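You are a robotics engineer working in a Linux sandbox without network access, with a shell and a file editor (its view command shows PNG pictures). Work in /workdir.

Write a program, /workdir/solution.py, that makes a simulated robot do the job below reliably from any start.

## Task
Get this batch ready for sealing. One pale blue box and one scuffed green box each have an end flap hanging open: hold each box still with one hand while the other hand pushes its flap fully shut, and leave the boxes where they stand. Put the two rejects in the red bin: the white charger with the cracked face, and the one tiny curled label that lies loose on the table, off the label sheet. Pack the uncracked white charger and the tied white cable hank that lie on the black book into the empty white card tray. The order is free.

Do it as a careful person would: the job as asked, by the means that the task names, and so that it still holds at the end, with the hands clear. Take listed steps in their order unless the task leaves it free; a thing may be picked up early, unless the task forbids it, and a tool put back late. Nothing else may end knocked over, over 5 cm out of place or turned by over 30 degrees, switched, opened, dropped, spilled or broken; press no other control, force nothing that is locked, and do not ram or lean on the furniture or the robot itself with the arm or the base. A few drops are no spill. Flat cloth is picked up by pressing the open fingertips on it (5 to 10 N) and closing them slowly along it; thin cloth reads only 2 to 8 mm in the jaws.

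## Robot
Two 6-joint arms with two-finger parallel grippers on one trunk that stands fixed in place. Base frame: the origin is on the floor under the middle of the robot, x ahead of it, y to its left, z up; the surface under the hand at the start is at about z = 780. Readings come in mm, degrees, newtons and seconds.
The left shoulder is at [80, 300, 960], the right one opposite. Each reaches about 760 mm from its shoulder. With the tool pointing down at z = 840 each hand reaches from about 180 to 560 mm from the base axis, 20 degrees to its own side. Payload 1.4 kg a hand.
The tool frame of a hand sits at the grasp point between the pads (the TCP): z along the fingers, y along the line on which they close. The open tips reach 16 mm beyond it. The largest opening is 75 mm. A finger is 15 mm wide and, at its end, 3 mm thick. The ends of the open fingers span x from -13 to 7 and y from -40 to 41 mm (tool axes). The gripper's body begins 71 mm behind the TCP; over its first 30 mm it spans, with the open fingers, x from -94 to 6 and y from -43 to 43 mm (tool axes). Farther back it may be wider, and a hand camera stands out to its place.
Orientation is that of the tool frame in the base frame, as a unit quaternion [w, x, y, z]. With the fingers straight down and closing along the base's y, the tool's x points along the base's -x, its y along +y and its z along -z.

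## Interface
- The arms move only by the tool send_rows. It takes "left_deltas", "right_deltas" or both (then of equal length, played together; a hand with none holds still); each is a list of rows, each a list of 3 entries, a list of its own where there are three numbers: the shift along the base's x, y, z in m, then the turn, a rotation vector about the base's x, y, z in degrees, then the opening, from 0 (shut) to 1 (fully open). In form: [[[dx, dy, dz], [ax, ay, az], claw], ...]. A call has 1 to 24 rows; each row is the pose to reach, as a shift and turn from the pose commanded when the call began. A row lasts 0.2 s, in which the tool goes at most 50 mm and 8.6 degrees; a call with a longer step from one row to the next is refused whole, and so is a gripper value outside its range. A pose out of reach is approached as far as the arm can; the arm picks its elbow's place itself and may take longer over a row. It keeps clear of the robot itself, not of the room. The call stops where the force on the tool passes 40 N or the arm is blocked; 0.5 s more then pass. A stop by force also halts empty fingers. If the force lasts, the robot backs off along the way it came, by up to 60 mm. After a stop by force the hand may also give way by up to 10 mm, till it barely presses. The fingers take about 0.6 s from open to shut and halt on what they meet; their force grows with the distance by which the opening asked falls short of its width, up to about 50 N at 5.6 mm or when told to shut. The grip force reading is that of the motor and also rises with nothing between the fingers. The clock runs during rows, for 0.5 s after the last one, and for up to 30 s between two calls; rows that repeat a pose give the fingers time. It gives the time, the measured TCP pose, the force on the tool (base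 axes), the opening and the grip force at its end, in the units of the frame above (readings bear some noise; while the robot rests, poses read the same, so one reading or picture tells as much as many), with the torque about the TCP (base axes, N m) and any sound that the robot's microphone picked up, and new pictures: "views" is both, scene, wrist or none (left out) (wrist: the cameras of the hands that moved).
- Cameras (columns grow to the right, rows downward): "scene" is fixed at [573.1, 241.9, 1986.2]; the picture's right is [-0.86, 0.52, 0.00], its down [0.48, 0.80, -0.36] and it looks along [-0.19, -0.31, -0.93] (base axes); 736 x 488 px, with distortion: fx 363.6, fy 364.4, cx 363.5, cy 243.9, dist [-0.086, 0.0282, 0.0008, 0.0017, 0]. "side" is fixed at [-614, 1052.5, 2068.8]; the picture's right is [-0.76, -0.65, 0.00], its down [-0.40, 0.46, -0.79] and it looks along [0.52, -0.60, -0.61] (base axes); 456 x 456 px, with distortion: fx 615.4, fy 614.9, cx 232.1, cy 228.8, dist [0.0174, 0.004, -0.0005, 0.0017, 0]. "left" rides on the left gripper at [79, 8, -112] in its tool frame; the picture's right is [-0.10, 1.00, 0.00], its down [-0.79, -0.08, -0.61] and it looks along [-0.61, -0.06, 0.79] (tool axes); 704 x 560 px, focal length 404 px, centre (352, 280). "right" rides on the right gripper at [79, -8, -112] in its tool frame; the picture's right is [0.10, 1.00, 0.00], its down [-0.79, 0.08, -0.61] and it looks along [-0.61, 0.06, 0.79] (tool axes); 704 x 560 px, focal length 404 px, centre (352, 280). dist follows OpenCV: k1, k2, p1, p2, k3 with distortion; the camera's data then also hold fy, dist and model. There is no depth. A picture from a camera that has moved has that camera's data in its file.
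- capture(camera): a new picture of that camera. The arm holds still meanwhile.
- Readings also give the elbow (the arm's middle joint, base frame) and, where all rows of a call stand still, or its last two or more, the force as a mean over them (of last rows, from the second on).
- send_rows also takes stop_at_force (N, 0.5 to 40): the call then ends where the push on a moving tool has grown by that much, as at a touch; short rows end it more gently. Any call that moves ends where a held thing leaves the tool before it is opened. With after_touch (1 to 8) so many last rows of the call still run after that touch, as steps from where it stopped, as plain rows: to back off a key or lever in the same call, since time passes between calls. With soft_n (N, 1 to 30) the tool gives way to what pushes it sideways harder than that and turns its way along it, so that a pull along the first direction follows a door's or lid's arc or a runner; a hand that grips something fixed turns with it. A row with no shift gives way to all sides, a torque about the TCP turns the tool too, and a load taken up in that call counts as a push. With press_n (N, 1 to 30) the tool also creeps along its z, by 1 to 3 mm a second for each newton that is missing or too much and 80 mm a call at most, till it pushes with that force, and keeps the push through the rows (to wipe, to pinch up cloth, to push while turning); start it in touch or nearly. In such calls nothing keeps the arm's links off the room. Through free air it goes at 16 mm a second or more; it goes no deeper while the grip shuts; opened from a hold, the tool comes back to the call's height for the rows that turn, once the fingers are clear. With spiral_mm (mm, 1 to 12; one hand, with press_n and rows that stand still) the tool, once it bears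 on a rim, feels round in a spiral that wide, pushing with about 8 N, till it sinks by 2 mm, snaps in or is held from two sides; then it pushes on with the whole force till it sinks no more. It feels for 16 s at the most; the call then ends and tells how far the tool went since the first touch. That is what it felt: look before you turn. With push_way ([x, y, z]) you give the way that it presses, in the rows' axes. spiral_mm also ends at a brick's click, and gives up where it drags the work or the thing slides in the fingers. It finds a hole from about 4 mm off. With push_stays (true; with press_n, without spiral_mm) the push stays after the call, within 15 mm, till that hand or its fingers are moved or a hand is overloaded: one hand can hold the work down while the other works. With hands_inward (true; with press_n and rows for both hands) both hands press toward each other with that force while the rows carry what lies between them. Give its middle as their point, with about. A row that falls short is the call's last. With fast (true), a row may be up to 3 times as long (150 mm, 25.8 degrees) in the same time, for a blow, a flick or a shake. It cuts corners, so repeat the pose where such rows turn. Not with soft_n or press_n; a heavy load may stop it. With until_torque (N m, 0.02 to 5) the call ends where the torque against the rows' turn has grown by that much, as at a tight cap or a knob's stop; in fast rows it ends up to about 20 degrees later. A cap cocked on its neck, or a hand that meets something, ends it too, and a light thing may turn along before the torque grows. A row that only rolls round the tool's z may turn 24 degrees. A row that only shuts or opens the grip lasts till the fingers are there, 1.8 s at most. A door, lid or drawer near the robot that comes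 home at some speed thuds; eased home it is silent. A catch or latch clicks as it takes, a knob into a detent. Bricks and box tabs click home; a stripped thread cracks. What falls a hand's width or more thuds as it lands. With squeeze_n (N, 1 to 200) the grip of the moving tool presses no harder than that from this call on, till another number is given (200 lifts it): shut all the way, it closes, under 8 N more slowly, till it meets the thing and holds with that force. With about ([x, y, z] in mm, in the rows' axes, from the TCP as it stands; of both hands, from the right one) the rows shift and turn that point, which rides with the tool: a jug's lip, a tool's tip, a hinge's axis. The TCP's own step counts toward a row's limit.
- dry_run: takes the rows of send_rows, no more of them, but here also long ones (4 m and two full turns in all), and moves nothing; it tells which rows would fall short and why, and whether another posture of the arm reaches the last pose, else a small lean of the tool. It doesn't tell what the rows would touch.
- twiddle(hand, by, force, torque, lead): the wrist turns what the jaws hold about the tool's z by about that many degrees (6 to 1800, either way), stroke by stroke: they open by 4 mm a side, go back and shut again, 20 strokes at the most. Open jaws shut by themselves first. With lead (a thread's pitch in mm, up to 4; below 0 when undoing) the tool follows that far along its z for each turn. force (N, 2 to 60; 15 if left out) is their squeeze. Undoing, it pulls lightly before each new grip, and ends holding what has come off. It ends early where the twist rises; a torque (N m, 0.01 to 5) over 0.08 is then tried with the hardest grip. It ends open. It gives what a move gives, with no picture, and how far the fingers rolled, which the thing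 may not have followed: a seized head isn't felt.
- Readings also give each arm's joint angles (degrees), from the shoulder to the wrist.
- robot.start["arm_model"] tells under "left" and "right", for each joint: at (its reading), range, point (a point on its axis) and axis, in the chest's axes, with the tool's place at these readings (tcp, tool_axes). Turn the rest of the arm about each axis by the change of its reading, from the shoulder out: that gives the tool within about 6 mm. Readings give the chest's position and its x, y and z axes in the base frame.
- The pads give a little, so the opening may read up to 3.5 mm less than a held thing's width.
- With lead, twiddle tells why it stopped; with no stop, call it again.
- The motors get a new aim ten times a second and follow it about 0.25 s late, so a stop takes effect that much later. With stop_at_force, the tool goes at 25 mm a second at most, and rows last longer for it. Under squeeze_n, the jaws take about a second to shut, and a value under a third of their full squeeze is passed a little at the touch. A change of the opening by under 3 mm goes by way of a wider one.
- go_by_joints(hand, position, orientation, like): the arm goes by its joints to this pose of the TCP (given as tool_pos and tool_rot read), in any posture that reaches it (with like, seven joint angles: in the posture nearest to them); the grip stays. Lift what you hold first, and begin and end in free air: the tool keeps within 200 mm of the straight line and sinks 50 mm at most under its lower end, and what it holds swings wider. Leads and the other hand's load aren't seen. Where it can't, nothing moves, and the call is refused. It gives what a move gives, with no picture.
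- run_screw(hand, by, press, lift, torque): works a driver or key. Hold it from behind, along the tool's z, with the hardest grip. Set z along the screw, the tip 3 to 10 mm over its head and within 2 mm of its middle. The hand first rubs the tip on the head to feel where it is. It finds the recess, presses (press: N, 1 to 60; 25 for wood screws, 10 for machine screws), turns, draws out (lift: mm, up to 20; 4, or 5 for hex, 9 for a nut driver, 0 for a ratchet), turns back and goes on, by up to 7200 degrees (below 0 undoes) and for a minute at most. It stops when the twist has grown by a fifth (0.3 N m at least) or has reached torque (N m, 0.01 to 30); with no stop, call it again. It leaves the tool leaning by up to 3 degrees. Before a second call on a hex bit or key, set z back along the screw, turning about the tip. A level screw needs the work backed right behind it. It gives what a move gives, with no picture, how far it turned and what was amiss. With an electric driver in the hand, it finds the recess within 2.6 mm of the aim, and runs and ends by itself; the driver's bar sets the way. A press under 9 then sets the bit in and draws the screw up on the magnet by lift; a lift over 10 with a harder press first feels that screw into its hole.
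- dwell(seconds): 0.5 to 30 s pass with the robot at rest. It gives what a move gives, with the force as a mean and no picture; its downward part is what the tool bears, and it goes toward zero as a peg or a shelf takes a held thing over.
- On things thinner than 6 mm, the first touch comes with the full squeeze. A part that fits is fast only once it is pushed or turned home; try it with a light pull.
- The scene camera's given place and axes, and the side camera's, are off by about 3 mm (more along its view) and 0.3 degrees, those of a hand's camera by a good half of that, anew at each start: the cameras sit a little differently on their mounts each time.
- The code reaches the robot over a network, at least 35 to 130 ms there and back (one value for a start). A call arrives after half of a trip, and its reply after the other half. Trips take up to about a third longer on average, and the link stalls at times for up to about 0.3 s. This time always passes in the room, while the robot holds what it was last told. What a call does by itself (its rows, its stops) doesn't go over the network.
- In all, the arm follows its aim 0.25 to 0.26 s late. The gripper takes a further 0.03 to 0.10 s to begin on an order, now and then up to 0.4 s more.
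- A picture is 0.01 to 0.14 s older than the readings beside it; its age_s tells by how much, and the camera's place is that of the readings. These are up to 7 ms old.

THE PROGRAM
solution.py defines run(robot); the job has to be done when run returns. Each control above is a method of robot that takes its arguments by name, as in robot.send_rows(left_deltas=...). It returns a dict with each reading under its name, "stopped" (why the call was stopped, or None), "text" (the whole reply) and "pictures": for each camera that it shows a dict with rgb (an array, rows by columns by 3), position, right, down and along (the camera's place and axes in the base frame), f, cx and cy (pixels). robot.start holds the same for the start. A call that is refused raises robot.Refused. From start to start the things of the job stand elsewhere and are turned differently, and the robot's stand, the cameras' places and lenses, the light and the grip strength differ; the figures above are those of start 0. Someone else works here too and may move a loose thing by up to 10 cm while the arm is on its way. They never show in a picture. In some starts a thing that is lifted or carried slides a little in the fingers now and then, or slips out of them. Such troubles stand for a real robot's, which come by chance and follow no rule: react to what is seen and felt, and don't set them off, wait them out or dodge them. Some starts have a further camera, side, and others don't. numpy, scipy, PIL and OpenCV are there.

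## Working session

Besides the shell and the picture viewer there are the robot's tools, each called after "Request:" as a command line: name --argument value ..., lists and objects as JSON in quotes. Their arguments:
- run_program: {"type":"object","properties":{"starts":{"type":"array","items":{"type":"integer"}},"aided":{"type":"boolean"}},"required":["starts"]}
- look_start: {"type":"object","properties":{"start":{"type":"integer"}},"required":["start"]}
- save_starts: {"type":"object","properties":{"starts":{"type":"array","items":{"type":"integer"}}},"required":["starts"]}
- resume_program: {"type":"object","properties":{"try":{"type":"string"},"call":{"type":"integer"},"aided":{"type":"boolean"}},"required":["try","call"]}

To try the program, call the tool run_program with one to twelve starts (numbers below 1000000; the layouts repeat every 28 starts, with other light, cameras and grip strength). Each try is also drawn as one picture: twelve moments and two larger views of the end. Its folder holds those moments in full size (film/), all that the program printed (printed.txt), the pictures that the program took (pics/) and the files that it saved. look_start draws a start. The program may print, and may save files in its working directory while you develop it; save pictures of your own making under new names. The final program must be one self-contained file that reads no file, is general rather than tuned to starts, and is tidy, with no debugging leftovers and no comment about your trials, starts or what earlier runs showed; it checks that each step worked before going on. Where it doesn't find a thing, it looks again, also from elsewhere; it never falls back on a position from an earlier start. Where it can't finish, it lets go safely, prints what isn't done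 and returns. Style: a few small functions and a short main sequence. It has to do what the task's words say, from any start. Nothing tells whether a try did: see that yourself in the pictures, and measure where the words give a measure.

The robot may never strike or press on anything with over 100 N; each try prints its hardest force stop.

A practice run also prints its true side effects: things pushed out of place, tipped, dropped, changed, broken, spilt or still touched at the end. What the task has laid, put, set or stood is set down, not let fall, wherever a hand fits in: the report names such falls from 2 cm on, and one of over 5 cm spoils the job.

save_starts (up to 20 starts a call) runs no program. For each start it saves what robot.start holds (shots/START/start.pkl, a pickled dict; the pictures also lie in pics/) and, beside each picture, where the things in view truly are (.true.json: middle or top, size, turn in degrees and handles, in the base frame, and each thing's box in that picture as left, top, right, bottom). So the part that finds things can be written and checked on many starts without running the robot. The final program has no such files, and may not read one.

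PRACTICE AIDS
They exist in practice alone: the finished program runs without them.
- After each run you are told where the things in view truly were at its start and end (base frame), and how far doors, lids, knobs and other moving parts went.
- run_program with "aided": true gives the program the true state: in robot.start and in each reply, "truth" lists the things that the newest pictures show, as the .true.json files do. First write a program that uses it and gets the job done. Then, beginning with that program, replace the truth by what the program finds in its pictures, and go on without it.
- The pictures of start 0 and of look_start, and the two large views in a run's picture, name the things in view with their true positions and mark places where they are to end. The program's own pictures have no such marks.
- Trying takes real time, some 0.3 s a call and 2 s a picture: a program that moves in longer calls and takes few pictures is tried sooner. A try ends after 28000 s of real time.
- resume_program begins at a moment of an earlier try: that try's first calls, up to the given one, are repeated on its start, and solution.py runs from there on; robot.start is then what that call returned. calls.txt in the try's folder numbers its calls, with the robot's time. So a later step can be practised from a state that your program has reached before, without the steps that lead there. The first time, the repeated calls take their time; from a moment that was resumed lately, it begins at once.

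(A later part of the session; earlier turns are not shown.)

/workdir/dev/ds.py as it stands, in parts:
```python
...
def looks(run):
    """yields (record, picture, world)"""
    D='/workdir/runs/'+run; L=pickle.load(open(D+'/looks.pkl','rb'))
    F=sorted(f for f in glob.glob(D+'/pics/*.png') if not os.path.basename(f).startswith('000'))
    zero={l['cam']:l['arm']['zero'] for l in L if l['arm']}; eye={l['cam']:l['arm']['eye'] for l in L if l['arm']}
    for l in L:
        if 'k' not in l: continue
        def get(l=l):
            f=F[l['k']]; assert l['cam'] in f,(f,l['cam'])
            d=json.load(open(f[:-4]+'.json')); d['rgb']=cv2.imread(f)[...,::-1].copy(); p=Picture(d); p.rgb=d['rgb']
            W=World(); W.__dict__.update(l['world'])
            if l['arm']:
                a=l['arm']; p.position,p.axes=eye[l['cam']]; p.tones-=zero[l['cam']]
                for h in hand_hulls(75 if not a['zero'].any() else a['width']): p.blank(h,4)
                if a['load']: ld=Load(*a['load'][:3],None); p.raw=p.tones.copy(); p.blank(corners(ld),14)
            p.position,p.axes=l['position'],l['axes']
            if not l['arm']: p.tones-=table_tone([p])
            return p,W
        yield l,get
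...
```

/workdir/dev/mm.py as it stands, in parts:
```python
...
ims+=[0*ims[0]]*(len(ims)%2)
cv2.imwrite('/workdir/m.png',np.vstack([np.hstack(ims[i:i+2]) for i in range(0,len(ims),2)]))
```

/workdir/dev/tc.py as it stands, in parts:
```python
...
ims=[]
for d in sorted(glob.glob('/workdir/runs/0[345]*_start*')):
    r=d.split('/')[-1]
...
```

Request:
run_program --starts '[56,57,58,62,69,85]'

```text
start 56: the program ran to its end; ended at 173 s after 71 calls; force stops 0; side effects: none; picture: runs/052_start56/film.png
truly, at the start (base frame, mm): unsealed speaker box middle [470.0, -110.0, 811.0], turned -90.0 degrees; flap of the unsealed speaker box middle [379.0, -110.0, 801.0], turned to 51.4 degrees (shut 0.0, open 70.0); scuffed charger box middle [320.0, 60.0, 799.0], turned 0.0 degrees; flap of the scuffed charger box middle [320.0, -28.0, 802.0], turned to 47.6 degrees (shut 0.0, open 70.0); cracked wall charger middle [515.0, -309.0, 793.0], turned 35.0 degrees; curled stray label middle [380.0, -250.0, 780.0], turned -90.0 degrees; wall charger middle [469.0, 406.0, 806.0], turned 160.0 degrees; card tray inside top [490.0, 137.0, 782.0], turned -175.0 degrees; tied cable hank middle [422.0, 338.0, 801.0], turned -87.0 degrees; curled stray label end middle [374.0, -250.0, 784.0], turned to -64.0 degrees (shut 0.0, open 90.0); tally book middle [450.0, 370.0, 786.0], turned 0.0 degrees; rear flap of the scuffed charger box middle [320.0, 134.0, 796.0], turned to 0.0 degrees (shut 0.0, open 70.0); flap of the sealed speaker box marked f middle [608.0, -331.0, 874.0], turned to -0.0 degrees (shut 0.0, open 70.0); card tray middle [490.0, 137.0, 793.0], turned -175.0 degrees; reject bin middle [381.0, -509.0, 842.0], turned 39.0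 degrees; pocket speaker middle [476.0, -110.0, 805.0], turned -90.0 degrees
truly, at the end (base frame, mm): unsealed speaker box middle [470.0, -110.0, 811.0], turned -90.0 degrees; flap of the unsealed speaker box middle [379.0, -110.0, 801.0], turned to 51.4 degrees (shut 0.0, open 70.0); scuffed charger box middle [320.0, 60.0, 799.0], turned 0.0 degrees; flap of the scuffed charger box middle [320.0, -28.0, 802.0], turned to 47.6 degrees (shut 0.0, open 70.0); cracked wall charger middle [515.0, -309.0, 793.0], turned 35.0 degrees; reject bin top [381.0, -509.0, 784.0], turned 39.0 degrees; curled stray label middle [371.0, -488.0, 784.0], turned 127.0 degrees; wall charger middle [469.0, 406.0, 806.0], turned 160.0 degrees; card tray inside top [490.0, 137.0, 782.0], turned -175.0 degrees; tied cable hank middle [422.0, 338.0, 801.0], turned -87.0 degrees; reject bin middle [381.0, -509.0, 842.0], turned 39.0 degrees; curled stray label end middle [375.0, -486.0, 788.0], turned to -91.3 degrees (shut 0.0, open 90.0); tally book middle [450.0, 370.0, 786.0], turned 0.0 degrees
truly, parts that move: flap of the unsealed speaker box turns from 0 (shut) to 70 (open) degrees: 51.4 at the start, 51.4 to 51.4 on the way, 51.4 at the end; flap of the scuffed charger box turns from 0 (shut) to 70 (open) degrees: 47.6 at the start, 47.6 to 47.6 on the way, 47.6 at the end; curled stray label end turns from 0 (shut) to 90 (open) degrees: -64 at the start, -91.5 to -64 on the way, -91.3 at the end; rear flap of the scuffed charger box turns from 0 (shut) to 70 (open) degrees: 0 at the start, 0 to 0 on the way, 0 at the end; flap of the sealed speaker box marked f turns from 0 (shut) to 70 (open) degrees: -0 at the start, -0 to -0 on the way, -0 at the end; flap of the sealed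 charger box marked c turns from 0 (shut) to 70 (open) degrees: 0 at the start, 0 to 0 on the way, 0 at the end; flap of the sealed speaker box marked d turns from 0 (shut) to 70 (open) degrees: 0 at the start, 0 to 0 on the way, 0 at the end; seal end of the loosely sealed speaker box turns from 0 (shut) to 90 (open) degrees: 22 at the start, 22 to 22 on the way, 22 at the end

start 57: the program ran to its end; ended at 249 s after 101 calls; force stops 0; side effects: curled stray label was let fall 2 cm into its place; picture: runs/052_start57/film.png
truly, at the start (base frame, mm): unsealed speaker box middle [570.0, -160.0, 811.0], turned -90.0 degrees; flap of the unsealed speaker box middle [479.0, -160.0, 801.0], turned to 51.4 degrees (shut 0.0, open 70.0); scuffed charger box middle [420.0, 10.0, 799.0], turned 0.0 degrees; flap of the scuffed charger box middle [420.0, -78.0, 802.0], turned to 47.6 degrees (shut 0.0, open 70.0); cracked wall charger middle [597.0, -421.0, 793.0], turned -81.0 degrees; reject bin top [548.0, -615.0, 784.0], turned 123.0 degrees; curled stray label middle [480.0, -300.0, 780.0], turned -90.0 degrees; wall charger middle [533.0, 371.0, 806.0], turned -149.0 degrees; card tray inside top [570.0, 138.0, 782.0], turned 3.0 degrees; tied cable hank middle [590.0, 284.0, 801.0], turned -67.0 degrees; curled stray label end middle [474.0, -300.0, 784.0], turned to -64.0 degrees (shut 0.0, open 90.0); tally book middle [550.0, 320.0, 786.0], turned 0.0 degrees; rear flap of the scuffed charger box middle [420.0, 84.0, 796.0], turned to 0.0 degrees (shut 0.0, open 70.0); card tray middle [570.0, 138.0, 793.0], turned 3.0 degrees; seal label middle [696.0, -269.0, 811.0], turned 97.0 degrees; flap of the sealed charger box marked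 b middle [698.0, -269.0, 799.0], turned to 0.0 degrees (shut 0.0, open 70.0)
truly, at the end (base frame, mm): unsealed speaker box middle [570.0, -160.0, 811.0], turned -90.0 degrees; flap of the unsealed speaker box middle [479.0, -160.0, 801.0], turned to 51.4 degrees (shut 0.0, open 70.0); scuffed charger box middle [420.0, 10.0, 799.0], turned 0.0 degrees; flap of the scuffed charger box middle [420.0, -78.0, 802.0], turned to 47.6 degrees (shut 0.0, open 70.0); cracked wall charger middle [580.0, -412.0, 793.0], turned -80.0 degrees; reject bin top [548.0, -615.0, 784.0], turned 123.0 degrees; curled stray label middle [518.0, -667.0, 784.0], turned -140.0 degrees; wall charger middle [533.0, 371.0, 806.0], turned -149.0 degrees; card tray inside top [570.0, 138.0, 782.0], turned 3.0 degrees; tied cable hank middle [590.0, 284.0, 801.0], turned -67.0 degrees
truly, parts that move: flap of the unsealed speaker box turns from 0 (shut) to 70 (open) degrees: 51.4 at the start, 51.4 to 51.4 on the way, 51.4 at the end; flap of the scuffed charger box turns from 0 (shut) to 70 (open) degrees: 47.6 at the start, 47.6 to 47.6 on the way, 47.6 at the end; curled stray label end turns from 0 (shut) to 90 (open) degrees: -64 at the start, -118.3 to -64 on the way, -116.7 at the end; rear flap of the scuffed charger box turns from 0 (shut) to 70 (open) degrees: 0 at the start, 0 to 0 on the way, 0 at the end; flap of the sealed charger box marked b turns from 0 (shut) to 70 (open) degrees: 0 at the start, 0 to 0 on the way, 0 at the end; flap of the loosely sealed speaker box turns from 0 (shut) to 70 (open) degrees: -0 at the start, -0 to -0 on the way, -0 at the end; end of the label in the first column of the first  turns from 0 (shut) to 90 (open) degrees: -0 at the start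, -0 to -0 on the way, -0 at the end; end of the label in the first column of the second turns from 0 (shut) to 90 (open) degrees: 0 at the start, 0 to 0 on the way, 0 at the end
Not done: bin the label, since the right hand has no way there.

start 58: the program ran to its end; ended at 166 s after 63 calls; force stops 0; side effects: none; picture: runs/052_start58/film.png
truly, at the start (base frame, mm): unsealed speaker box middle [470.0, -60.0, 811.0], turned -90.0 degrees; flap of the unsealed speaker box middle [379.0, -60.0, 801.0], turned to 51.4 degrees (shut 0.0, open 70.0); scuffed charger box middle [320.0, 110.0, 799.0], turned 0.0 degrees; flap of the scuffed charger box middle [320.0, 22.0, 802.0], turned to 47.6 degrees (shut 0.0, open 70.0); cracked wall charger middle [490.0, -231.0, 793.0], turned -101.0 degrees; curled stray label middle [380.0, -200.0, 780.0], turned -90.0 degrees; wall charger middle [457.0, 489.0, 806.0], turned -39.0 degrees; card tray inside top [460.0, 121.0, 782.0], turned -8.0 degrees; tied cable hank middle [489.0, 401.0, 801.0], turned -79.0 degrees; curled stray label end middle [374.0, -200.0, 784.0], turned to -64.0 degrees (shut 0.0, open 90.0); tally book middle [450.0, 420.0, 786.0], turned 0.0 degrees; rear flap of the scuffed charger box middle [320.0, 184.0, 796.0], turned to 0.0 degrees (shut 0.0, open 70.0); pocket speaker middle [476.0, -60.0, 805.0], turned -90.0 degrees; reject bin middle [451.0, -412.0, 842.0], turned -94.0 degrees; card tray middle [460.0, 121.0, 793.0], turned -8.0 degrees; flap of the sealed charger box marked c middle [602.0, -171.0, 832.0], turned to 0.0 degrees (shut 0.0, open 70.0)
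truly, at the end (base frame, mm): unsealed speaker box middle [470.0, -60.0, 811.0], turned -90.0 degrees; flap of the unsealed speaker box middle [379.0, -60.0, 801.0], turned to 51.4 degrees (shut 0.0, open 70.0); scuffed charger box middle [320.0, 110.0, 799.0], turned 0.0 degrees; flap of the scuffed charger box middle [320.0, 22.0, 802.0], turned to 47.6 degrees (shut 0.0, open 70.0); cracked wall charger middle [490.0, -231.0, 793.0], turned -101.0 degrees; curled stray label middle [427.0, -405.0, 784.0], turned -176.0 degrees; wall charger middle [457.0, 489.0, 806.0], turned -39.0 degrees; card tray inside top [460.0, 121.0, 782.0], turned -8.0 degrees; tied cable hank middle [489.0, 401.0, 801.0], turned -79.0 degrees; curled stray label end middle [427.0, -401.0, 788.0], turned to -90.8 degrees (shut 0.0, open 90.0); reject bin middle [451.0, -412.0, 842.0], turned -94.0 degrees; tally book middle [450.0, 420.0, 786.0], turned 0.0 degrees
truly, parts that move: flap of the unsealed speaker box turns from 0 (shut) to 70 (open) degrees: 51.4 at the start, 51.4 to 51.4 on the way, 51.4 at the end; flap of the scuffed charger box turns from 0 (shut) to 70 (open) degrees: 47.6 at the start, 47.6 to 47.6 on the way, 47.6 at the end; curled stray label end turns from 0 (shut) to 90 (open) degrees: -64 at the start, -90.9 to -64 on the way, -90.8 at the end; rear flap of the scuffed charger box turns from 0 (shut) to 70 (open) degrees: 0 at the start, 0 to 0 on the way, 0 at the end; flap of the sealed charger box marked c turns from 0 (shut) to 70 (open) degrees: 0 at the start, 0 to 0 on the way, 0 at the end; flap of the sealed speaker box marked f turns from 0 (shut) to 70 (open) degrees: -0 at the start, -0 to -0 on the way, -0 at the end; end of the label in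 the first column of the first  turns from 0 (shut) to 90 (open) degrees: -0 at the start, -0 to -0 on the way, -0 at the end; end of the label in the first column of the second turns from 0 (shut) to 90 (open) degrees: 0 at the start, 0 to 0 on the way, 0 at the end

start 62: the program ran to its end; ended at 250 s after 106 calls; force stops 0; side effects: none; picture: runs/052_start62/film.png
truly, at the start (base frame, mm): unsealed speaker box middle [520.0, -210.0, 811.0], turned -90.0 degrees; flap of the unsealed speaker box middle [429.0, -210.0, 801.0], turned to 51.4 degrees (shut 0.0, open 70.0); scuffed charger box middle [370.0, -40.0, 799.0], turned 0.0 degrees; flap of the scuffed charger box middle [370.0, -128.0, 802.0], turned to 47.6 degrees (shut 0.0, open 70.0); cracked wall charger middle [566.0, -425.0, 793.0], turned 71.0 degrees; reject bin top [493.0, -651.0, 784.0], turned 144.0 degrees; curled stray label middle [430.0, -350.0, 780.0], turned -90.0 degrees; wall charger middle [506.0, 311.0, 806.0], turned -82.0 degrees; card tray inside top [540.0, -40.0, 782.0], turned -112.0 degrees; tied cable hank middle [508.0, 219.0, 801.0], turned -169.0 degrees; tally book middle [500.0, 270.0, 786.0], turned 0.0 degrees; pocket speaker middle [526.0, -210.0, 805.0], turned -90.0 degrees; flap of the sealed charger box marked c middle [652.0, -321.0, 832.0], turned to 0.0 degrees (shut 0.0, open 70.0); flap of the sealed charger box marked b middle [648.0, -319.0, 799.0], turned to 0.0 degrees (shut 0.0, open 70.0); flap of the sealed speaker box marked f middle [658.0, -431.0, 874.0], turned to -0.0 degrees (shut 0.0, open 70.0); seal end of the sealed speaker box marked f middle [661.0, -432.0, 903.0], turned to 90.0 degrees (shut 0.0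, open 90.0)
truly, at the end (base frame, mm): unsealed speaker box middle [520.0, -210.0, 811.0], turned -90.0 degrees; flap of the unsealed speaker box middle [429.0, -210.0, 801.0], turned to 51.4 degrees (shut 0.0, open 70.0); scuffed charger box middle [370.0, -40.0, 799.0], turned 0.0 degrees; flap of the scuffed charger box middle [370.0, -128.0, 802.0], turned to 47.6 degrees (shut 0.0, open 70.0); cracked wall charger middle [434.0, -708.0, 797.0], turned -153.0 degrees; reject bin top [493.0, -651.0, 784.0], turned 144.0 degrees; curled stray label middle [522.0, -656.0, 784.0], turned -122.0 degrees; wall charger middle [506.0, 311.0, 806.0], turned -82.0 degrees; card tray inside top [540.0, -40.0, 782.0], turned -112.0 degrees; tied cable hank middle [508.0, 219.0, 801.0], turned -169.0 degrees; reject bin middle [493.0, -651.0, 842.0], turned 144.0 degrees
truly, parts that move: flap of the unsealed speaker box turns from 0 (shut) to 70 (open) degrees: 51.4 at the start, 51.4 to 51.4 on the way, 51.4 at the end; flap of the scuffed charger box turns from 0 (shut) to 70 (open) degrees: 47.6 at the start, 47.6 to 47.6 on the way, 47.6 at the end; flap of the sealed charger box marked c turns from 0 (shut) to 70 (open) degrees: 0 at the start, 0 to 0 on the way, 0 at the end; flap of the sealed charger box marked b turns from 0 (shut) to 70 (open) degrees: 0 at the start, 0 to 0 on the way, 0 at the end; flap of the sealed speaker box marked f turns from 0 (shut) to 70 (open) degrees: -0 at the start, -0 to -0 on the way, -0 at the end; seal end of the sealed speaker box marked f turns from 0 (shut) to 90 (open) degrees: 90 at the start, 90 to 90 on the way, 90 at the end; end of the label in the third column of the first  turns from 0 (shut) to 90 (open) degrees: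 -0 at the start, -0 to -0 on the way, -0 at the end; end of the label in the third column of the second turns from 0 (shut) to 90 (open) degrees: 0 at the start, 0 to 0 on the way, 0 at the end
  return _methods._mean(a, axis=axis, dtype=dtype,
  ret = ret.dtype.type(ret / rcount)
       ~~~~~~~^^
  File "solution.py", line 1537, in <lambda>
    plan = approach(arm, container, lambda: plan_set_down(arm, container))
                                            ~~~~~~~~~~~~~^^^^^^^^^^^^^^^^
  File "solution.py", line 1762, in g
    try: o = f(*a, **k)
             ~^^^^^^^^^
  File "solution.py", line 957, in plan_set_down
    world, load, deep, sticky = arm.world, arm.load, container == 'bin', 'label' in arm.load.name
                                                                                    ^^^^^^^^^^^^^
AttributeError: 'NoneType' object has no attribute 'name'

start 69: the program ran to its end; ended at 187 s after 76 calls; force stops 0; side effects: none; picture: runs/052_start69/film.png
truly, at the start (base frame, mm): unsealed speaker box middle [570.0, -160.0, 811.0], turned -90.0 degrees; flap of the unsealed speaker box middle [479.0, -160.0, 801.0], turned to 51.4 degrees (shut 0.0, open 70.0); scuffed charger box middle [420.0, 10.0, 799.0], turned 0.0 degrees; flap of the scuffed charger box middle [420.0, -78.0, 802.0], turned to 47.6 degrees (shut 0.0, open 70.0); cracked wall charger middle [587.0, -309.0, 793.0], turned 89.0 degrees; reject bin top [585.0, -484.0, 784.0], turned 5.0 degrees; curled stray label middle [480.0, -300.0, 780.0], turned -90.0 degrees; wall charger middle [537.0, 372.0, 806.0], turned 1.0 degrees; card tray inside top [716.0, 165.0, 782.0], turned 88.0 degrees; tied cable hank middle [554.0, 299.0, 801.0], turned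 -102.0 degrees; curled stray label end middle [474.0, -300.0, 784.0], turned to -64.0 degrees (shut 0.0, open 90.0); tally book middle [550.0, 320.0, 786.0], turned 0.0 degrees; rear flap of the scuffed charger box middle [420.0, 84.0, 796.0], turned to 0.0 degrees (shut 0.0, open 70.0); reject bin middle [585.0, -484.0, 842.0], turned 5.0 degrees; seal label middle [696.0, -269.0, 811.0], turned 97.0 degrees; flap of the sealed charger box marked b middle [698.0, -269.0, 799.0], turned to 0.0 degrees (shut 0.0, open 70.0)
truly, at the end (base frame, mm): unsealed speaker box middle [570.0, -160.0, 811.0], turned -90.0 degrees; flap of the unsealed speaker box middle [479.0, -160.0, 801.0], turned to 51.4 degrees (shut 0.0, open 70.0); scuffed charger box middle [420.0, 10.0, 799.0], turned 0.0 degrees; flap of the scuffed charger box middle [420.0, -78.0, 802.0], turned to 47.6 degrees (shut 0.0, open 70.0); cracked wall charger middle [587.0, -309.0, 793.0], turned 89.0 degrees; reject bin top [585.0, -484.0, 784.0], turned 4.0 degrees; curled stray label middle [611.0, -524.0, 787.0], turned -99.0 degrees; wall charger middle [537.0, 372.0, 806.0], turned 1.0 degrees; card tray inside top [716.0, 165.0, 782.0], turned 88.0 degrees; tied cable hank middle [554.0, 299.0, 801.0], turned -102.0 degrees
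truly, parts that move: flap of the unsealed speaker box turns from 0 (shut) to 70 (open) degrees: 51.4 at the start, 51.4 to 51.4 on the way, 51.4 at the end; flap of the scuffed charger box turns from 0 (shut) to 70 (open) degrees: 47.6 at the start, 47.6 to 47.6 on the way, 47.6 at the end; curled stray label end turns from 0 (shut) to 90 (open) degrees: -64 at the start, -91 to -28.5 on the way, -33.8 at the end; rear flap of the scuffed charger box turns from 0 (shut) to 70 (open) degrees: 0 at the start, 0 to 0 on the way, 0 at the end; flap of the sealed charger box marked b turns from 0 (shut) to 70 (open) degrees: 0 at the start, 0 to 0 on the way, 0 at the end; flap of the loosely sealed speaker box turns from 0 (shut) to 70 (open) degrees: -0 at the start, -0 to -0 on the way, -0 at the end; end of the label in the first column of the first  turns from 0 (shut) to 90 (open) degrees: -0 at the start, -0 to -0 on the way, -0 at the end; end of the label in the first column of the second turns from 0 (shut) to 90 (open) degrees: 0 at the start, 0 to 0 on the way, 0 at the end

start 85: the program ran to its end; ended at 240 s after 98 calls; force stops 0; side effects: none; picture: runs/052_start85/film.png
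truly, at the start (base frame, mm): unsealed speaker box middle [570.0, -160.0, 811.0], turned -90.0 degrees; flap of the unsealed speaker box middle [479.0, -160.0, 801.0], turned to 51.4 degrees (shut 0.0, open 70.0); scuffed charger box middle [420.0, 10.0, 799.0], turned 0.0 degrees; flap of the scuffed charger box middle [420.0, -78.0, 802.0], turned to 47.6 degrees (shut 0.0, open 70.0); cracked wall charger middle [597.0, -421.0, 793.0], turned -81.0 degrees; reject bin top [548.0, -615.0, 784.0], turned 123.0 degrees; curled stray label middle [480.0, -300.0, 780.0], turned -90.0 degrees; wall charger middle [533.0, 371.0, 806.0], turned -149.0 degrees; card tray inside top [570.0, 138.0, 782.0], turned 3.0 degrees; tied cable hank middle [590.0, 284.0, 801.0], turned -67.0 degrees; curled stray label end middle [474.0, -300.0, 784.0], turned to -64.0 degrees (shut 0.0, open 90.0); tally book middle [550.0, 320.0, 786.0], turned 0.0 degrees; rear flap of the scuffed charger box middle [420.0, 84.0, 796.0], turned to 0.0 degrees (shut 0.0, open 70.0); card tray middle [570.0, 138.0, 793.0], turned 3.0 degrees; flap of the sealed charger box marked c middle [702.0, -271.0, 832.0], turned to 0.0 degrees (shut 0.0, open 70.0); flap of the sealed charger box marked b middle [698.0, -269.0, 799.0], turned to 0.0 degrees (shut 0.0, open 70.0)
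truly, at the end (base frame, mm): unsealed speaker box middle [570.0, -160.0, 811.0], turned -90.0 degrees; flap of the unsealed speaker box middle [479.0, -160.0, 801.0], turned to 51.4 degrees (shut 0.0, open 70.0); scuffed charger box middle [420.0, 10.0, 799.0], turned 0.0 degrees; flap of the scuffed charger box middle [420.0, -78.0, 802.0], turned to 47.6 degrees (shut 0.0, open 70.0); cracked wall charger middle [587.0, -411.0, 793.0], turned -82.0 degrees; reject bin top [548.0, -615.0, 784.0], turned 123.0 degrees; curled stray label middle [513.0, -665.0, 789.0], turned -136.0 degrees; wall charger middle [533.0, 371.0, 806.0], turned -149.0 degrees; card tray inside top [570.0, 138.0, 782.0], turned 3.0 degrees; tied cable hank middle [590.0, 284.0, 801.0], turned -67.0 degrees
truly, parts that move: flap of the unsealed speaker box turns from 0 (shut) to 70 (open) degrees: 51.4 at the start, 51.4 to 51.4 on the way, 51.4 at the end; flap of the scuffed charger box turns from 0 (shut) to 70 (open) degrees: 47.6 at the start, 47.6 to 47.6 on the way, 47.6 at the end; curled stray label end turns from 0 (shut) to 90 (open) degrees: -64 at the start, -129.4 to 85.5 on the way, 85.5 at the end; rear flap of the scuffed charger box turns from 0 (shut) to 70 (open) degrees: 0 at the start, 0 to 0 on the way, 0 at the end; flap of the sealed charger box marked c turns from 0 (shut) to 70 (open) degrees: 0 at the start, 0 to 0 on the way, 0 at the end; flap of the sealed charger box marked b turns from 0 (shut) to 70 (open) degrees: 0 at the start, 0 to 0 on the way, 0 at the end; flap of the sealed speaker box marked f turns from 0 (shut) to 70 (open) degrees: -0 at the start, -0 to -0 on the way, -0 at the end; flap of the sealed speaker box marked d turns from 0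 (shut) to 70 (open) degrees: 0 at the start, 0 to 0 on the way, 0 at the end
Not done: bin the label, since the right hand has no way there.
```

```bash
cd /workdir; for s in 62; do echo == $s; awk '/> search right label/{f=1} f' runs/052_start$s/log.txt | cut -c1-150 | head -110; done
```

```text
== 62
> search right label label face down @33
    34  96.5 r 15 [ 105.4 -567.2  981.7] err [-2.7 -7.4  3.4] 1.3 F [ 0.3 -2.4  0.7] w 75.0  
    35  97.3 r 1 [ 105.4 -567.2  981.7] err [-2.2  2.1 -0.7] 0.2 F [ 0.5 -1.5  1. ] w 75.0  
    37 101.3 r 16 [ 409.  -344.8  922.8] err [ 2.   4.1 10.2] 1.2 F [-0.4 -0.1  0.5] w 75.0  
    38 102.0 r 1 [ 409.  -344.8  922.8] err [ 0.3  1.8 -0.8] 0.5 F [ 1.  -0.1  2.3] w 75.0  
  look 39 right True 0.87/68 jump [-0.9  0.8 -0.1] 0.6
  best 39 label [ 432.6 -348.9  -90.4] 0.89 d  4.5s
  best 39 label face down [ 441.2 -224.5  -84.5] 0.64 d  4.2s
> pick_up right label bin @39
  plan_grasp right label [ 436.1 -350.9  801. ] head -90 tilt -0 lean 0 w 32 cost 4 slack 23 0.3s
    40 115.4 r 16 [ 436.1 -350.9  896. ] err [ 0.8 -2.6 -1.3] 0.4 F [0.9 0.4 2.2] w 32.0  
  look 41 right False 0.00/0 jump [-0.  0. -0.] 0.0
  best 41 label [ 432.4 -349.3  -91.3] 0.83 d [-0.2 -0.4 -0.9] 4.4s
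    42 122.3 r 2 [ 435.8 -351.4  824.1] err [-0.1 -0.9  0.2] 0.1 F [ 0.1 -0.5  2.1] w 32.0  
  look 43 right False 0.00/0 jump [-0.  0.  0.] 0.0
  best 43 label [ 433.2 -348.   -93.7] 0.66 d [ 0.8  1.3 -2.4] 5.3s
    44 129.1 r 1 [ 436.6 -350.2  812.1] err [-0.2  0.2 -0.7] 0.3 F [-1.7 -0.2  0.5] w 32.0 G 
    45 130.1 r 1 [ 436.6 -350.2  806.6] err [ 0.3 -0.2  1.7] 0.2 F [ 0.7 -0.8  1.1] w 32.0 G 
    46 131.1 r 1 [ 436.6 -350.2  801. ] err [ 0.  -0.6 -0.3] 0.2 F [ 0.8 -0.5  2.2] w 32.0 G 
  =lower -0.262499615995921
    47 133.9 r 1 [ 436.6 -350.8  800.8] err [-2.6  0.7 -0.2] 0.4 F [-0.4 -0.1  0.6] w 0.0 G 
    48 137.2 r 5 [ 436.6 -350.2  896. ] err [ -1.8   0.7 -12.5] 1.0 F [-0.7  0.4 -3. ] w 0.0  
    49 138.0 r 1 [ 436.6 -350.2  896. ] err [ 0.1 -0.   1.8] 0.6 F [-0.3 -0.3 -3. ] w 0.0  
  look 50 right False 0.00/0 jump [-0.  0.  0.] 0.0
  best 50 label [ 460.8 -360.8 -110. ] 0.20 d  4.3s
> set_down right bin @50
  plan_set_down right bin [ 534.2 -647.   808.8] head -108 tilt 40 lean 16 w 32 cost 21 slack 16 2.6s
    51 147.8 r 11 [ 518.6 -586.1  974.4] err [ 1.4  2.5 12.5] 0.8 F [-7.7  2.2 -2.5] w 0.0  
    52 148.6 r 1 [ 518.6 -586.1  974.4] err [ 2.6 -0.3 -0.3] 0.3 F [ 1.6 -0.7  1.5] w 0.0  
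  best 53 bin [ 496.2 -655.1  144.4] 0.99 d [-3. -3.  2.] 0.0s
  best 53 bin [ 495.2 -654.1  144.4] 0.99 d [-4. -2.  2.] 0.2s
  =in_place True
  look 53 right True 0.83/35 jump [0.  0.4 0.2] 0.6
    54 150.7 r 2 [ 524.8 -606.5  949.1] err [-2.7  0.6 -4.2] 0.6 F [-8.3  3.2 -2.7] w 0.0  
    55 151.5 r 1 [ 524.8 -606.5  949.1] err [ 0.3 -0.7 -0.6] 0.6 F [-3.   1.3 -1. ] w 0.0  
  best 56 bin [ 499.3 -652.2  143.6] 0.99 d [0. 1. 1.] 0.0s
  best 56 bin [ 499.3 -653.2  143.6] 0.99 d [ 0. -0.  1.] 0.2s
  =in_place True
  look 56 right True 1.00/26 jump [-0.  -0.4 -0.8] 0.1
    57 153.2 r 1 [ 526.  -612.8  937. ] err [ 0.3 -0.6  6.2] 0.2 F [-6.5  4.4 -0.5] w 0.0 G 
    58 154.1 r 1 [ 526.  -612.8  937. ] err [ 0.5 -1.1 -7.1] 0.3 F [ 7.7 -3.6  1.5] w 0.0 G 
    59 156.3 r 1 [ 529.9 -635.9  904.9] err [-0.1  1.2  2.3] 0.2 F [-7.5  4.2 -1.5] w 0.0 G 
    60 157.1 r 1 [ 529.9 -635.9  904.9] err [ 0.5 -0.2  1.5] 0.2 F [-4.3  3.4  0. ] w 0.0 G 
    61 159.2 r 1 [ 533.5 -645.2  872.8] err [ 1.3 -0.7  4.7] 1.0 F [ 2.8 -0.7  2. ] w 0.0 G 
    62 160.3 r 1 [ 533.5 -645.2  872.8] err [ 1.1 -0.8 -5.8] 0.5 F [-11.4   6.3  -0.6] w 0.0 G 
    63 162.1 r 1 [ 533.5 -645.2  840.8] err [0.3 0.3 3.7] 0.3 F [ 0.4 -0.5  1.5] w 0.0 G 
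    64 162.9 r 1 [ 533.5 -645.2  840.8] err [-0.8  0.4  0.1] 0.3 F [-0.4  0.4  1.7] w 0.0 G 
    65 165.1 r 1 [ 533.5 -645.2  808.8] err [ 0.1 -0.3  0.6] 0.3 F [0.  0.1 0.9] w 0.0 G 
  =lower 0.6036553216449647
    66 166.0 r 1 [ 533.7 -645.5  809.4] err [-0.5  0.1 -0.8] 0.0 F [1.3 0.1 1.1] w 32.0 G 
    67 167.2 r 1 [ 533.2 -645.4  797.6] err [ 1.5 -1.3  4.3] 0.3 F [-5.3  3.9  2.6] w 32.0  
    68 169.2 r 1 [ 533.2 -645.4  853.6] err [ -4.5   3.3 -23.6] 1.7 F [ 1.3 -0.4 -2.3] w 32.0  
    69 170.2 r 1 [ 533.2 -645.4  853.6] err [-0.3  0.7  1.3] 0.4 F [-0.6  0.2 -3.2] w 32.0  
  =clings False
    71 174.9 r 5 [ 517.1 -584.5  974.4] err [ 3.2 -5.9  2.1] 0.7 F [ 8.4 -3.6  1.8] w 32.0  
  look 72 right True 0.84/38 jump [-0.9  0.1 -0.4] 0.2
  =lies_there False
    73 179.5 r 14 [ 465.7 -605.9  969.8] err [-2.2  4.2  0.8] 0.7 F [ 1.9 -1.7  0.2] w 74.8  
  look 74 right True 0.79/33 jump [0.2 0.6 0.7] 0.2
  =lies_there False
> search right label label face down @74
    75 180.8 r 2 [ 465.7 -605.9  965.8] err [-0.3  0.9  5.7] 0.4 F [-0.6  1.1 -0.5] w 74.8  
  look 76 right True 0.83/30 jump [0.  0.1 0. ] 0.0
  best 76 label [ 662.  -540.5  -89.3] 0.29 d  4.2s
  best 76 label face down [ 527.7 -654.5  -34.1] 0.54 d  2.8s
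    77 191.5 r 15 [ 105.1 -565.7  980.7] err [ 4.  -4.4  2.1] 0.8 F [ 1.1 -2.7  0.7] w 74.8  
    78 192.3 r 1 [ 105.1 -565.7  980.7] err [-0.3  1.2 -0.2] 0.1 F [ 1.8 -3.7  1.4] w 74.8  
    80 196.9 r 19 [ 530.  -460.1  965.8] err [-4.7  3.4  4.2] 0.4 F [ 0.3 -0.5 -0.1] w 74.8  
    81 197.7 r 1 [ 530.  -460.1  965.8] err [-1.4  0.7  0.7] 0.2 F [-9.7  2.1 -3.3] w 74.8  
  look 82 right True 0.68/31 jump [-0.2 -1.8  1. ] 0.2
  best 82 label [ 738.4 -576.1 -107.9] 0.40 d  4.1s
  best 82 label face down [ 584.3 -497.2 -144.3] 0.73 d  3.3s
> pick_up right label face down bin @82
  plan_grasp right label face down [ 578.7 -489.4  799.5] head -54 tilt 35 lean 0 w 32 cost 21 slack 45 0.3s
    83 207.8 r 9 [ 561.  -464.7  894.5] err [ 6.4 -6.2  6. ] 0.5 F [ 0.8 -1.1  1.8] w 32.2  
    84 208.7 r 1 [ 561.  -464.7  894.5] err [ -5.5   1.2 -18.5] 1.9 F [-3.2  0.3 -1.8] w 32.2  
    85 209.4 r 1 [ 561.  -464.7  894.5] err [ 0.1  0.5 -1.7] 0.3 F [-2.6  0.1 -1.7] w 32.2  
  look 86 right True 0.89/38 jump [-1.3  2.3  0.2] 0.5
  best 86 label face down [ 592.5 -452.   -58.7] 0.73 d [ 8.3 45.2 85.6] 4.4s
  plan_grasp right label face down [ 586.7 -448.2  801. ] head -59 tilt 30 lean 4 w 32 cost 79 slack 38 1.2s
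    87 216.6 r 4 [ 570.2 -427.3  896. ] err [ 1.7 -1.2 13.5] 1.7 F [-6.   0.7 -0.8] w 32.2  
    88 217.4 r 1 [ 570.2 -427.3  896. ] err [ 0.7 -0.5  2.6] 0.5 F [-1.7  0.1  2.1] w 32.2  
  look 89 right True 0.83/35 jump [ 0.1 -0.1  0.1] 0.0
    90 220.0 r 2 [ 586.7 -448.2  820.8] err [ 0.   4.  -0.2] 0.7 F [-10.1   1.9   0.2] w 32.2  
    91 220.7 r 1 [ 586.7 -448.2  820.8] err [ 1.  -1.  -1.7] 0.3 F [1.2 0.6 1.1] w 32.2  
  look 92 right True 0.73/15 jump [ 0.5  0.1 -1. ] 0.1
    93 222.1 r 1 [ 586.7 -448.2  808.8] err [ 0.  -0.5  2.6] 0.2 F [2.2 0.  2.1] w 32.2 G 
    94 222.8 r 1 [ 586.7 -448.2  808.8] err [-0.1  0.   1.4] 0.2 F [0.  0.2 1. ] w 32.2 G 
    95 223.8 r 1 [ 586.7 -448.2  804.9] err [-0.2  1.  -1.6] 0.2 F [-2.1  0.8  0.9] w 32.2 G 
    96 224.7 r 1 [ 586.7 -448.2  801. ] err [ 0.1 -0.1  0.5] 0.1 F [-3.1  0.7  1.5] w 32.2 G 
  =lower 0.45673329392798223
    97 227.6 r 1 [ 586.8 -448.3  801.5] err [ 1.8 -1.1 -1.6] 0.4 F [ 0.3 -0.3  2.2] w 3.6 G 
    98 231.2 r 5 [ 570.2 -427.3  896. ] err [ -6.3   0.8 -19.8] 2.4 F [ 4.9 -1.3 -2.2] w 3.6  
    99 232.2 r 1 [ 570.2 -427.3  896. ] err [0.9 0.3 1.8] 0.3 F [ 4.5 -1.3 -1.4] w 3.6  
  look 100 right True 0.87/46 jump [-0.4  0.6  0.4] 0.2
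  best 100 label face down [ 562.6 -444.3 -151.2] 0.59 d  5.1s
> set_down right bin @100
  plan_set_down right bin [ 534.9 -644.8  808.8] head -107 tilt 40 lean 16 w 32 cost 20 slack 16 2.7s
   101 243.2 r 12 [ 520.8 -585.1  974.3] err [ 3.8  2.3 11.1] 1.2 F [-5.4  2.3 -2.4] w 3.6  
   102 244.0 r 1 [ 520.8 -585.1  974.3] err [-0.7 -1.7  2.1] 0.6 F [ 7.5 -2.1  2.3] w 3.6  
  best 103 bin [ 496.9 -655.5  143.2] 0.57 d [-3. -5.  0.] 0.0s
  best 103 bin [ 497.9 -654.5  144.2] 0.57 d [-2. -4.  1.] 0.1s
  =in_place False
  look 103 right True 0.86/35 jump [-0.   0.3 -0.7] 0.3
> search right bin @103
   104 LOST [ 377.7 -634.4  965.4] 0.0 stopped in row 8 (right hand): the held thing left the tool; the commanded pose is now the measured one 
   105 249.6 r 12 [ 104.8 -565.7  979.2] err [ 4.3 -3.5 -1.9] 0.6 F [ 1.7 -3.4  1.2] w 0.0  
  best 106 bin [ 498. -652.  143.] 0.90 d [-1.9 -0.4  0.2] 0.3s
Traceback (most recent call last):
  File "solution.py", line 1774, in run
```

```bash
cd /workdir; for s in 57; do echo == $s; awk '/> set_down right/{f=1} f' runs/052_start$s/log.txt | cut -c1-150 | head -110; done; for s in 56 58 69 85; do echo == $s; grep "best .* label\|=cl\|=lies\|plan_set\|plan_gr\|!!" runs/052_start$s/log.txt | cut -c1-130 | head -24; done
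```

```text
== 57
> set_down right bin @48
  plan_set_down right bin [ 512.7 -660.7  824. ] head 33 tilt 20 lean -16 w 32 cost 70 slack 2 3.0s
    49 145.3 r 16 [ 451.5 -634.7  989.3] err [-3.6  2.   9. ] 0.8 F [-4.3  4.1 -3.8] w 0.0  
    50 146.2 r 1 [ 451.5 -634.7  989.3] err [ 0.6 -0.4  2.2] 0.4 F [-7.6  7.4 -4. ] w 0.0  
  best 51 bin [ 552.3 -616.2  121.7] 0.96 d [ 1.  1. -1.] 0.0s
  best 51 bin [ 555.3 -613.2  122.7] 0.96 d [4. 4. 0.] 0.2s
  =in_place True
  look 51 right True 0.92/92 jump [ 0.9  0.4 -1.5] 0.3
    52 147.9 r 2 [ 463.9 -640.   964.3] err [ 1.  -1.1  0.8] 0.2 F [-2.5  1.8  1.1] w 0.0  
  best 53 bin [ 547.4 -617.4  122.4] 0.95 d [-1. -1. -1.] 0.0s
  best 53 bin [ 550.4 -614.4  122.4] 0.95 d [ 2.  2. -1.] 0.2s
  =in_place True
  look 53 right True 0.93/81 jump [-0.3 -0.2  0.3] 0.1
    54 149.7 r 1 [ 472.8 -640.8  952.2] err [-0.7 -0.2 -0.8] 0.4 F [-1.6  1.8 -0.4] w 0.0 G 
    55 151.9 r 1 [ 489.3 -644.4  920.2] err [-0.2  0.9 -2.4] 0.5 F [-7.3  5.1 -1.5] w 0.0 G 
    56 154.5 r 1 [ 512.4 -659.3  888. ] err [ 3.4 -2.1  2.7] 0.4 F [-3.9  2.9 -0.5] w 0.0 G 
    57 155.4 r 1 [ 512.4 -659.3  888. ] err [ -1.7   1.9 -14.2] 1.2 F [ 11.7 -10.8   1.8] w 0.0 G 
    58 156.2 r 1 [ 512.4 -659.3  873.8] err [0.7 0.2 1.4] 0.2 F [ 9.7 -8.1  0.5] w 0.0 G 
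    59 157.8 r 1 [ 512.4 -659.3  856. ] err [-0.5  0.3  0.1] 0.1 F [ 5.2 -5.8  0.9] w 0.0 G 
    60 159.9 r 1 [ 512.4 -659.3  824. ] err [ 2.2 -1.8 14.1] 1.2 F [0.7 0.1 1.3] w 0.0 G 
    61 160.9 r 1 [ 514.5 -661.1  830.1] err [ 0.3 -0.5  1.7] 0.3 F [ 1.2 -1.7  2. ] w 0.0 G 
    62 161.9 r 1 [ 514.9 -661.6  824. ] err [0.2 0.4 0.4] 0.0 F [ 1.4 -1.9  2.9] w 0.0 G 
  =lower 0.38734524988899466
    63 162.8 r 1 [ 515.1 -661.1  824.4] err [-1.5  0.2 -3.2] 0.4 F [-4.8  3.9 -0.3] w 32.0 G 
    64 164.0 r 1 [ 513.6 -660.9  810.2] err [ 1.4 -0.2  1.4] 0.1 F [ 1.  -1.4  2.8] w 32.0  
    65 166.0 r 1 [ 513.6 -660.9  866.2] err [ -4.    2.8 -20.1] 1.6 F [-4.1  3.6 -2.7] w 32.0  
    66 166.9 r 1 [ 513.6 -660.9  866.2] err [ 0.4 -0.   0.5] 0.1 F [-3.6  4.  -3. ] w 32.0  
  =clings False
    68 171.6 r 5 [ 450.8 -633.9  989.3] err [ 2.3 -2.   4.7] 0.3 F [-4.9  4.9 -4.5] w 32.0  
  look 69 right True 0.88/93 jump [ 0.5  0.3 -0.7] 0.1
  =lies_there False
    70 175.2 r 14 [ 454.9 -609.8  969.8] err [-2.5 -1.2  8. ] 0.9 F [ 2.3 -2.2  1.9] w 74.9  
    71 175.9 r 1 [ 454.9 -609.8  969.8] err [-0.1 -0.7  6.7] 0.7 F [ 1.7 -1.5  2.7] w 74.9  
    72 176.7 r 1 [ 454.9 -609.8  969.8] err [ 0.5 -0.4 -1.3] 0.4 F [ 1.  -1.7  1.6] w 74.9  
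  look 73 right True 0.92/48 jump [-0.3 -0.3  1.3] 0.6
  =lies_there False
> search right label label face down @73
    74 177.8 r 2 [ 454.9 -609.8  965.8] err [-0.4  0.6 -4.9] 0.8 F [ 6.  -4.8  4.5] w 74.9  
  look 75 right True 0.94/48 jump [-0.3  0.1 -0. ] 0.1
  best 75 label [ 458.6 -756.9  -90.9] 0.20 d  3.9s
  best 75 label face down [ 463.3 -761.    12.8] 0.57 d  3.0s
    76 186.3 r 4 [ 390.9 -678.2  970.5] err [ 3.2  2.  -5.1] 0.7 F [-2.2  2.5 -1.6] w 74.9  
    77 187.1 r 1 [ 390.9 -678.2  970.5] err [ 0.1  0.1 -2.2] 0.4 F [-0.6  1.9 -1.2] w 74.9  
  look 78 right True 0.82/33 jump [ 1.6 -0.   0.4] 0.3
  best 78 label [ 519.3 -872.9  -13. ] 0.30 d  4.3s
  best 78 label face down [ 448.5 -879.   -43.6] 0.56 d  3.7s
    79 198.5 r 13 [ 105.3 -553.2  979.9] err [-0.3 -3.3  6. ] 1.2 F [ 1.7 -1.2  0.4] w 74.9  
    80 199.2 r 1 [ 105.3 -553.2  979.9] err [-0.6  1.9  0.3] 0.2 F [-1.1  1.9 -2.2] w 74.9  
    82 204.8 r 24 [ 586.3 -406.8  918.6] err [0.1 0.9 6.2] 0.5 F [ 3.1 -1.   2.7] w 74.9  
    83 205.5 r 1 [ 586.3 -406.8  918.6] err [-1.1 -0.7  1.8] 0.3 F [ 0.2 -0.1  3.1] w 74.9  
  look 84 right True 0.62/13 jump [-0.5  0.   0.3] 0.1
  best 84 label [ 764.7 -538.2  -64.4] 0.26 d  4.6s
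  best 84 label face down [ 650.4 -441.1  -31.8] 0.74 d  3.9s
> pick_up right label face down bin @84
  plan_grasp right label face down [ 641.4 -439.   800.3] head -32 tilt 40 lean 4 w 32 cost 84 slack 50 0.6s
    85 216.6 r 6 [ 611.  -423.5  895.3] err [ 0.9  1.4 -1.5] 0.6 F [-0.4  0.5  0.8] w 31.7  
  look 86 right True 0.56/16 jump [-0.5  0.2  0.2] 0.1
    87 219.3 r 2 [ 641.4 -439.   820.1] err [-3.1  1.1 -3.6] 1.1 F [-7.4  1.2  1.2] w 31.7  
    88 220.1 r 1 [ 641.4 -439.   820.1] err [ 1.2 -0.4 -0.8] 0.3 F [-7.7  0.9  0.8] w 31.7  
  look 89 right True 0.50/8 jump [-1.9 -0.1 -1.2] 0.2
    90 221.4 r 1 [ 641.4 -439.   808.1] err [ 1.6 -0.8  3.1] 0.4 F [-7.6  2.5  1.7] w 31.7 G 
    91 222.1 r 1 [ 641.4 -439.   808.1] err [ 1.9 -0.7  3.4] 0.7 F [-0.1  0.5  1.3] w 31.7 G 
    92 222.9 r 1 [ 641.4 -439.   808.1] err [ 0.6 -0.2  0.8] 0.3 F [-2.2  0.3  1. ] w 31.7 G 
    93 223.9 r 1 [ 641.4 -439.   804.2] err [-0.2  0.   0.6] 0.2 F [-0.8 -0.7  1.8] w 31.7 G 
    94 224.8 r 1 [ 641.4 -439.   800.3] err [-0.8  0.3 -1.5] 0.5 F [-0.7  1.4  1.4] w 31.7 G 
  =lower -1.5121072146308734
    95 227.4 r 1 [ 640.6 -438.7  798.8] err [ 0.5 -0.3 -1.6] 0.5 F [1.  0.  0.8] w 0.0 G 
    96 231.2 r 5 [ 611.  -423.5  895.3] err [ -0.5  -2.1 -12. ] 0.8 F [ 6.6 -0.9 -0.6] w 0.0  
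    97 231.9 r 1 [ 611.  -423.5  895.3] err [-3.   1.2 -4.9] 1.0 F [ 6.7 -1.5  0. ] w 0.0  
  look 98 right True 0.76/17 jump [-2.   0.3  0.6] 0.3
  best 98 label face down [ 633.5 -431.5  -10.9] 0.71 d  4.7s
!! pick_up right label face down bin the label face down stayed behind
> pick_up right label face down bin @98
!! plan_grasp right label face down the right hand has no way there
!! pick_up right label face down bin the right hand has no way there
> pick_up right label face down bin @98
!! plan_grasp right label face down the right hand has no way there
!! pick_up right label face down bin the right hand has no way there
> pick_up right label face down bin @98
!! plan_grasp right label face down the right hand has no way there
!! pick_up right label face down bin the right hand has no way there
> pick_up right label face down bin @98
!! plan_grasp right label face down the right hand has no way there
!! pick_up right label face down bin the right hand has no way there
> pick_up right label face down bin @98
!! plan_grasp right label face down the right hand has no way there
!! pick_up right label face down bin the right hand has no way there
> pick_up right label face down bin @98
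!! plan_grasp right label face down the right hand has no way there
!! pick_up right label face down bin the right hand has no way there
   100 248.4 r 26 [ 101.3 -553.3  979.2] err [ 3.5 -1.2 10. ] 1.0 F [ 2.2 -2.9  0.4] w 0.0  
   101 249.2 r 1 [ 101.3 -553.3  979.2] err [-1.8  2.6  2.3] 0.2 F [ 1.9 -2.2  2.2] w 0.0  
END calls 101 clock 249.2 cpu 95
== 56
  best 36 label [ 377.  -250.3  -89.2] 0.82 d  3.5s
  best 36 label face down [ 380.4 -250.    -0.8] 0.64 d  3.8s
  plan_grasp right label [ 380.5 -248.3  801. ] head 91 tilt -0 lean 0 w 32 cost 4 slack 31 0.3s
  best 38 label [ 377.6 -250.8  -89.2] 0.74 d [ 0.6 -0.5 -0. ] 3.9s
  best 40 label [ 375.9 -252.3  -84.3] 0.67 d [-1.7 -1.4  5. ] 5.3s
  best 46 label [ 398.5 -282.2  -94.8] 0.24 d  4.5s
  plan_set_down right bin [ 371.6 -493.7  805.8] head -51 tilt -10 lean 0 w 32 cost 10 slack 9 2.9s
  =clings False
  =lies_there False
  =lies_there True
== 58
  best 33 label [ 382.2 -200.6  -90.4] 0.91 d  4.7s
  best 33 label face down [ 506.7 -211.6 -165.8] 0.69 d  4.6s
  plan_grasp right label [ 385.7 -198.6  801. ] head 90 tilt -0 lean 0 w 32 cost 4 slack 25 0.3s
  best 35 label [ 382.9 -200.8  -89.6] 0.81 d [ 0.8 -0.2  0.8] 4.2s
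  best 37 label [ 382.6 -201.1  -91.2] 0.74 d [-0.4 -0.4 -1.6] 5.7s
  best 44 label [ 408.5 -214.   -96.2] 0.25 d  4.3s
  plan_set_down right bin [ 429.8 -412.5  809.3] head -3 tilt 20 lean 0 w 32 cost 4 slack 29 1.4s
  =clings False
  =lies_there True
== 69
  best 37 label [ 482.9 -294.   -93.7] 0.74 d  4.6s
  best 37 label face down [ 501.6 -164.6  -82.2] 0.65 d  4.5s
  plan_grasp right label [ 486.6 -292.2  801. ] head 86 tilt -0 lean 0 w 32 cost 5 slack 16 0.3s
  best 39 label [ 483.3 -294.7  -87.2] 0.77 d [ 0.3 -0.7  6.5] 4.6s
  best 41 label [ 483.6 -294.1  -90.8] 0.76 d [ 0.4  0.6 -3.6] 5.1s
  best 48 label [ 508.1 -293.3  -97.7] 0.24 d  5.5s
  plan_set_down right bin [ 617.4 -513.1  809.5] head 94 tilt -10 lean -16 w 32 cost 20 slack 6 2.6s
  =clings False
  =lies_there True
== 85
  best 35 label [ 479.1 -302.6  -91.7] 0.86 d  3.9s
  best 35 label face down [ 488.  -175.9  -85. ] 0.66 d  4.3s
  plan_grasp right label [ 482.6 -300.7  801. ] head 88 tilt -0 lean 0 w 32 cost 5 slack 18 0.3s
  best 37 label [ 480.  -302.2  -88.8] 0.78 d [0.9 0.4 2.9] 4.7s
  best 39 label [ 480.5 -301.4  -95.3] 0.73 d [ 0.5  0.8 -6.5] 5.5s
  best 47 label [ 507.3 -304.9  -99.4] 0.22 d  4.2s
  plan_set_down right bin [ 513.2 -664.   824. ] head 33 tilt 20 lean -16 w 32 cost 69 slack 2 2.9s
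  =clings False
  =lies_there False
  =lies_there False
  best 74 label [ 455.8 -768.9 -107.9] 0.20 d  3.8s
  best 74 label face down [ 461.9 -770.4  -10. ] 0.48 d  3.2s
  best 81 label [ 627.6 -474.1  167.8] 0.26 d  4.9s
  best 81 label face down [ 650.3 -442.7  -31.3] 0.75 d  3.4s
  plan_grasp right label face down [ 642.  -439.4  800.3] head -41 tilt 40 lean 4 w 32 cost 79 slack 43 0.6s
  best 95 label face down [ 638.8 -438.3 -201. ] 0.73 d  4.5s
!! pick_up right label face down bin the label face down stayed behind
!! plan_grasp right label face down the right hand has no way there
!! pick_up right label face down bin the right hand has no way there
!! plan_grasp right label face down the right hand has no way there
!! pick_up right label face down bin the right hand has no way there
!! plan_grasp right label face down the right hand has no way there
!! pick_up right label face down bin the right hand has no way there
!! plan_grasp right label face down the right hand has no way there
```

```bash
cd /workdir/dev; ls ../runs/052_start62/pics | grep png | tr '\n' ' '; cat > raw.py <<'E'
"""python3 raw.py run:n,n  raw pictures by call number"""
import sys,cv2,numpy as np,glob,re,os
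ims=[]
for a in sys.argv[1:]:
    r,ns=a.split(':'); D='/workdir/runs/'+r
    F=sorted(f for f in glob.glob(D+'/pics/*.png') if not os.path.basename(f).startswith('000'))
    calls=[int(l.split()[0].rstrip(':.')) for l in open(D+'/calls.txt') if 'capture' in l]
    for n in ns.split(','):
        im=cv2.imread(F[calls.index(int(n))]); im=(255*(im/255)**.75).astype(np.uint8)[:400,:704].copy()
        cv2.putText(im,r+':'+n,(3,15),0,.5,(0,255,255),1); ims.append(im)
ims+=[0*ims[0]]*(len(ims)%2)
cv2.imwrite('/workdir/m.png',np.vstack([np.hstack(ims[i:i+2]) for i in range(0,len(ims),2)]))
E
grep capture ../runs/052_start62/calls.txt | sed -n 14,22p; python3 raw.py 052_start62:70,74 052_start57:67,69,73,84
```

```text
000_left.png 000_right.png 000_scene.png 000_side.png 007_scene.png 011_left.png 013_left.png 017_left.png 020_left.png 030_right.png 034_right.png 038_right.png 041_right.png 045_scene.png 048_right.png 051_right.png 054_right.png 063_right.png 067_right.png 070_right.png 086_right.png 089_right.png 091_right.png 093_right.png 097_scene.png 100_right.png 105_right.png 108_right.png 112_right.png 121_right.png 124_right.png 128_scene.png 50 138.1 s capture
53 148.7 s capture
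56 151.6 s capture
70 170.3 s capture
72 174.9 s capture
74 179.6 s capture
76 180.8 s capture
79 192.4 s capture
82 197.8 s capture
```

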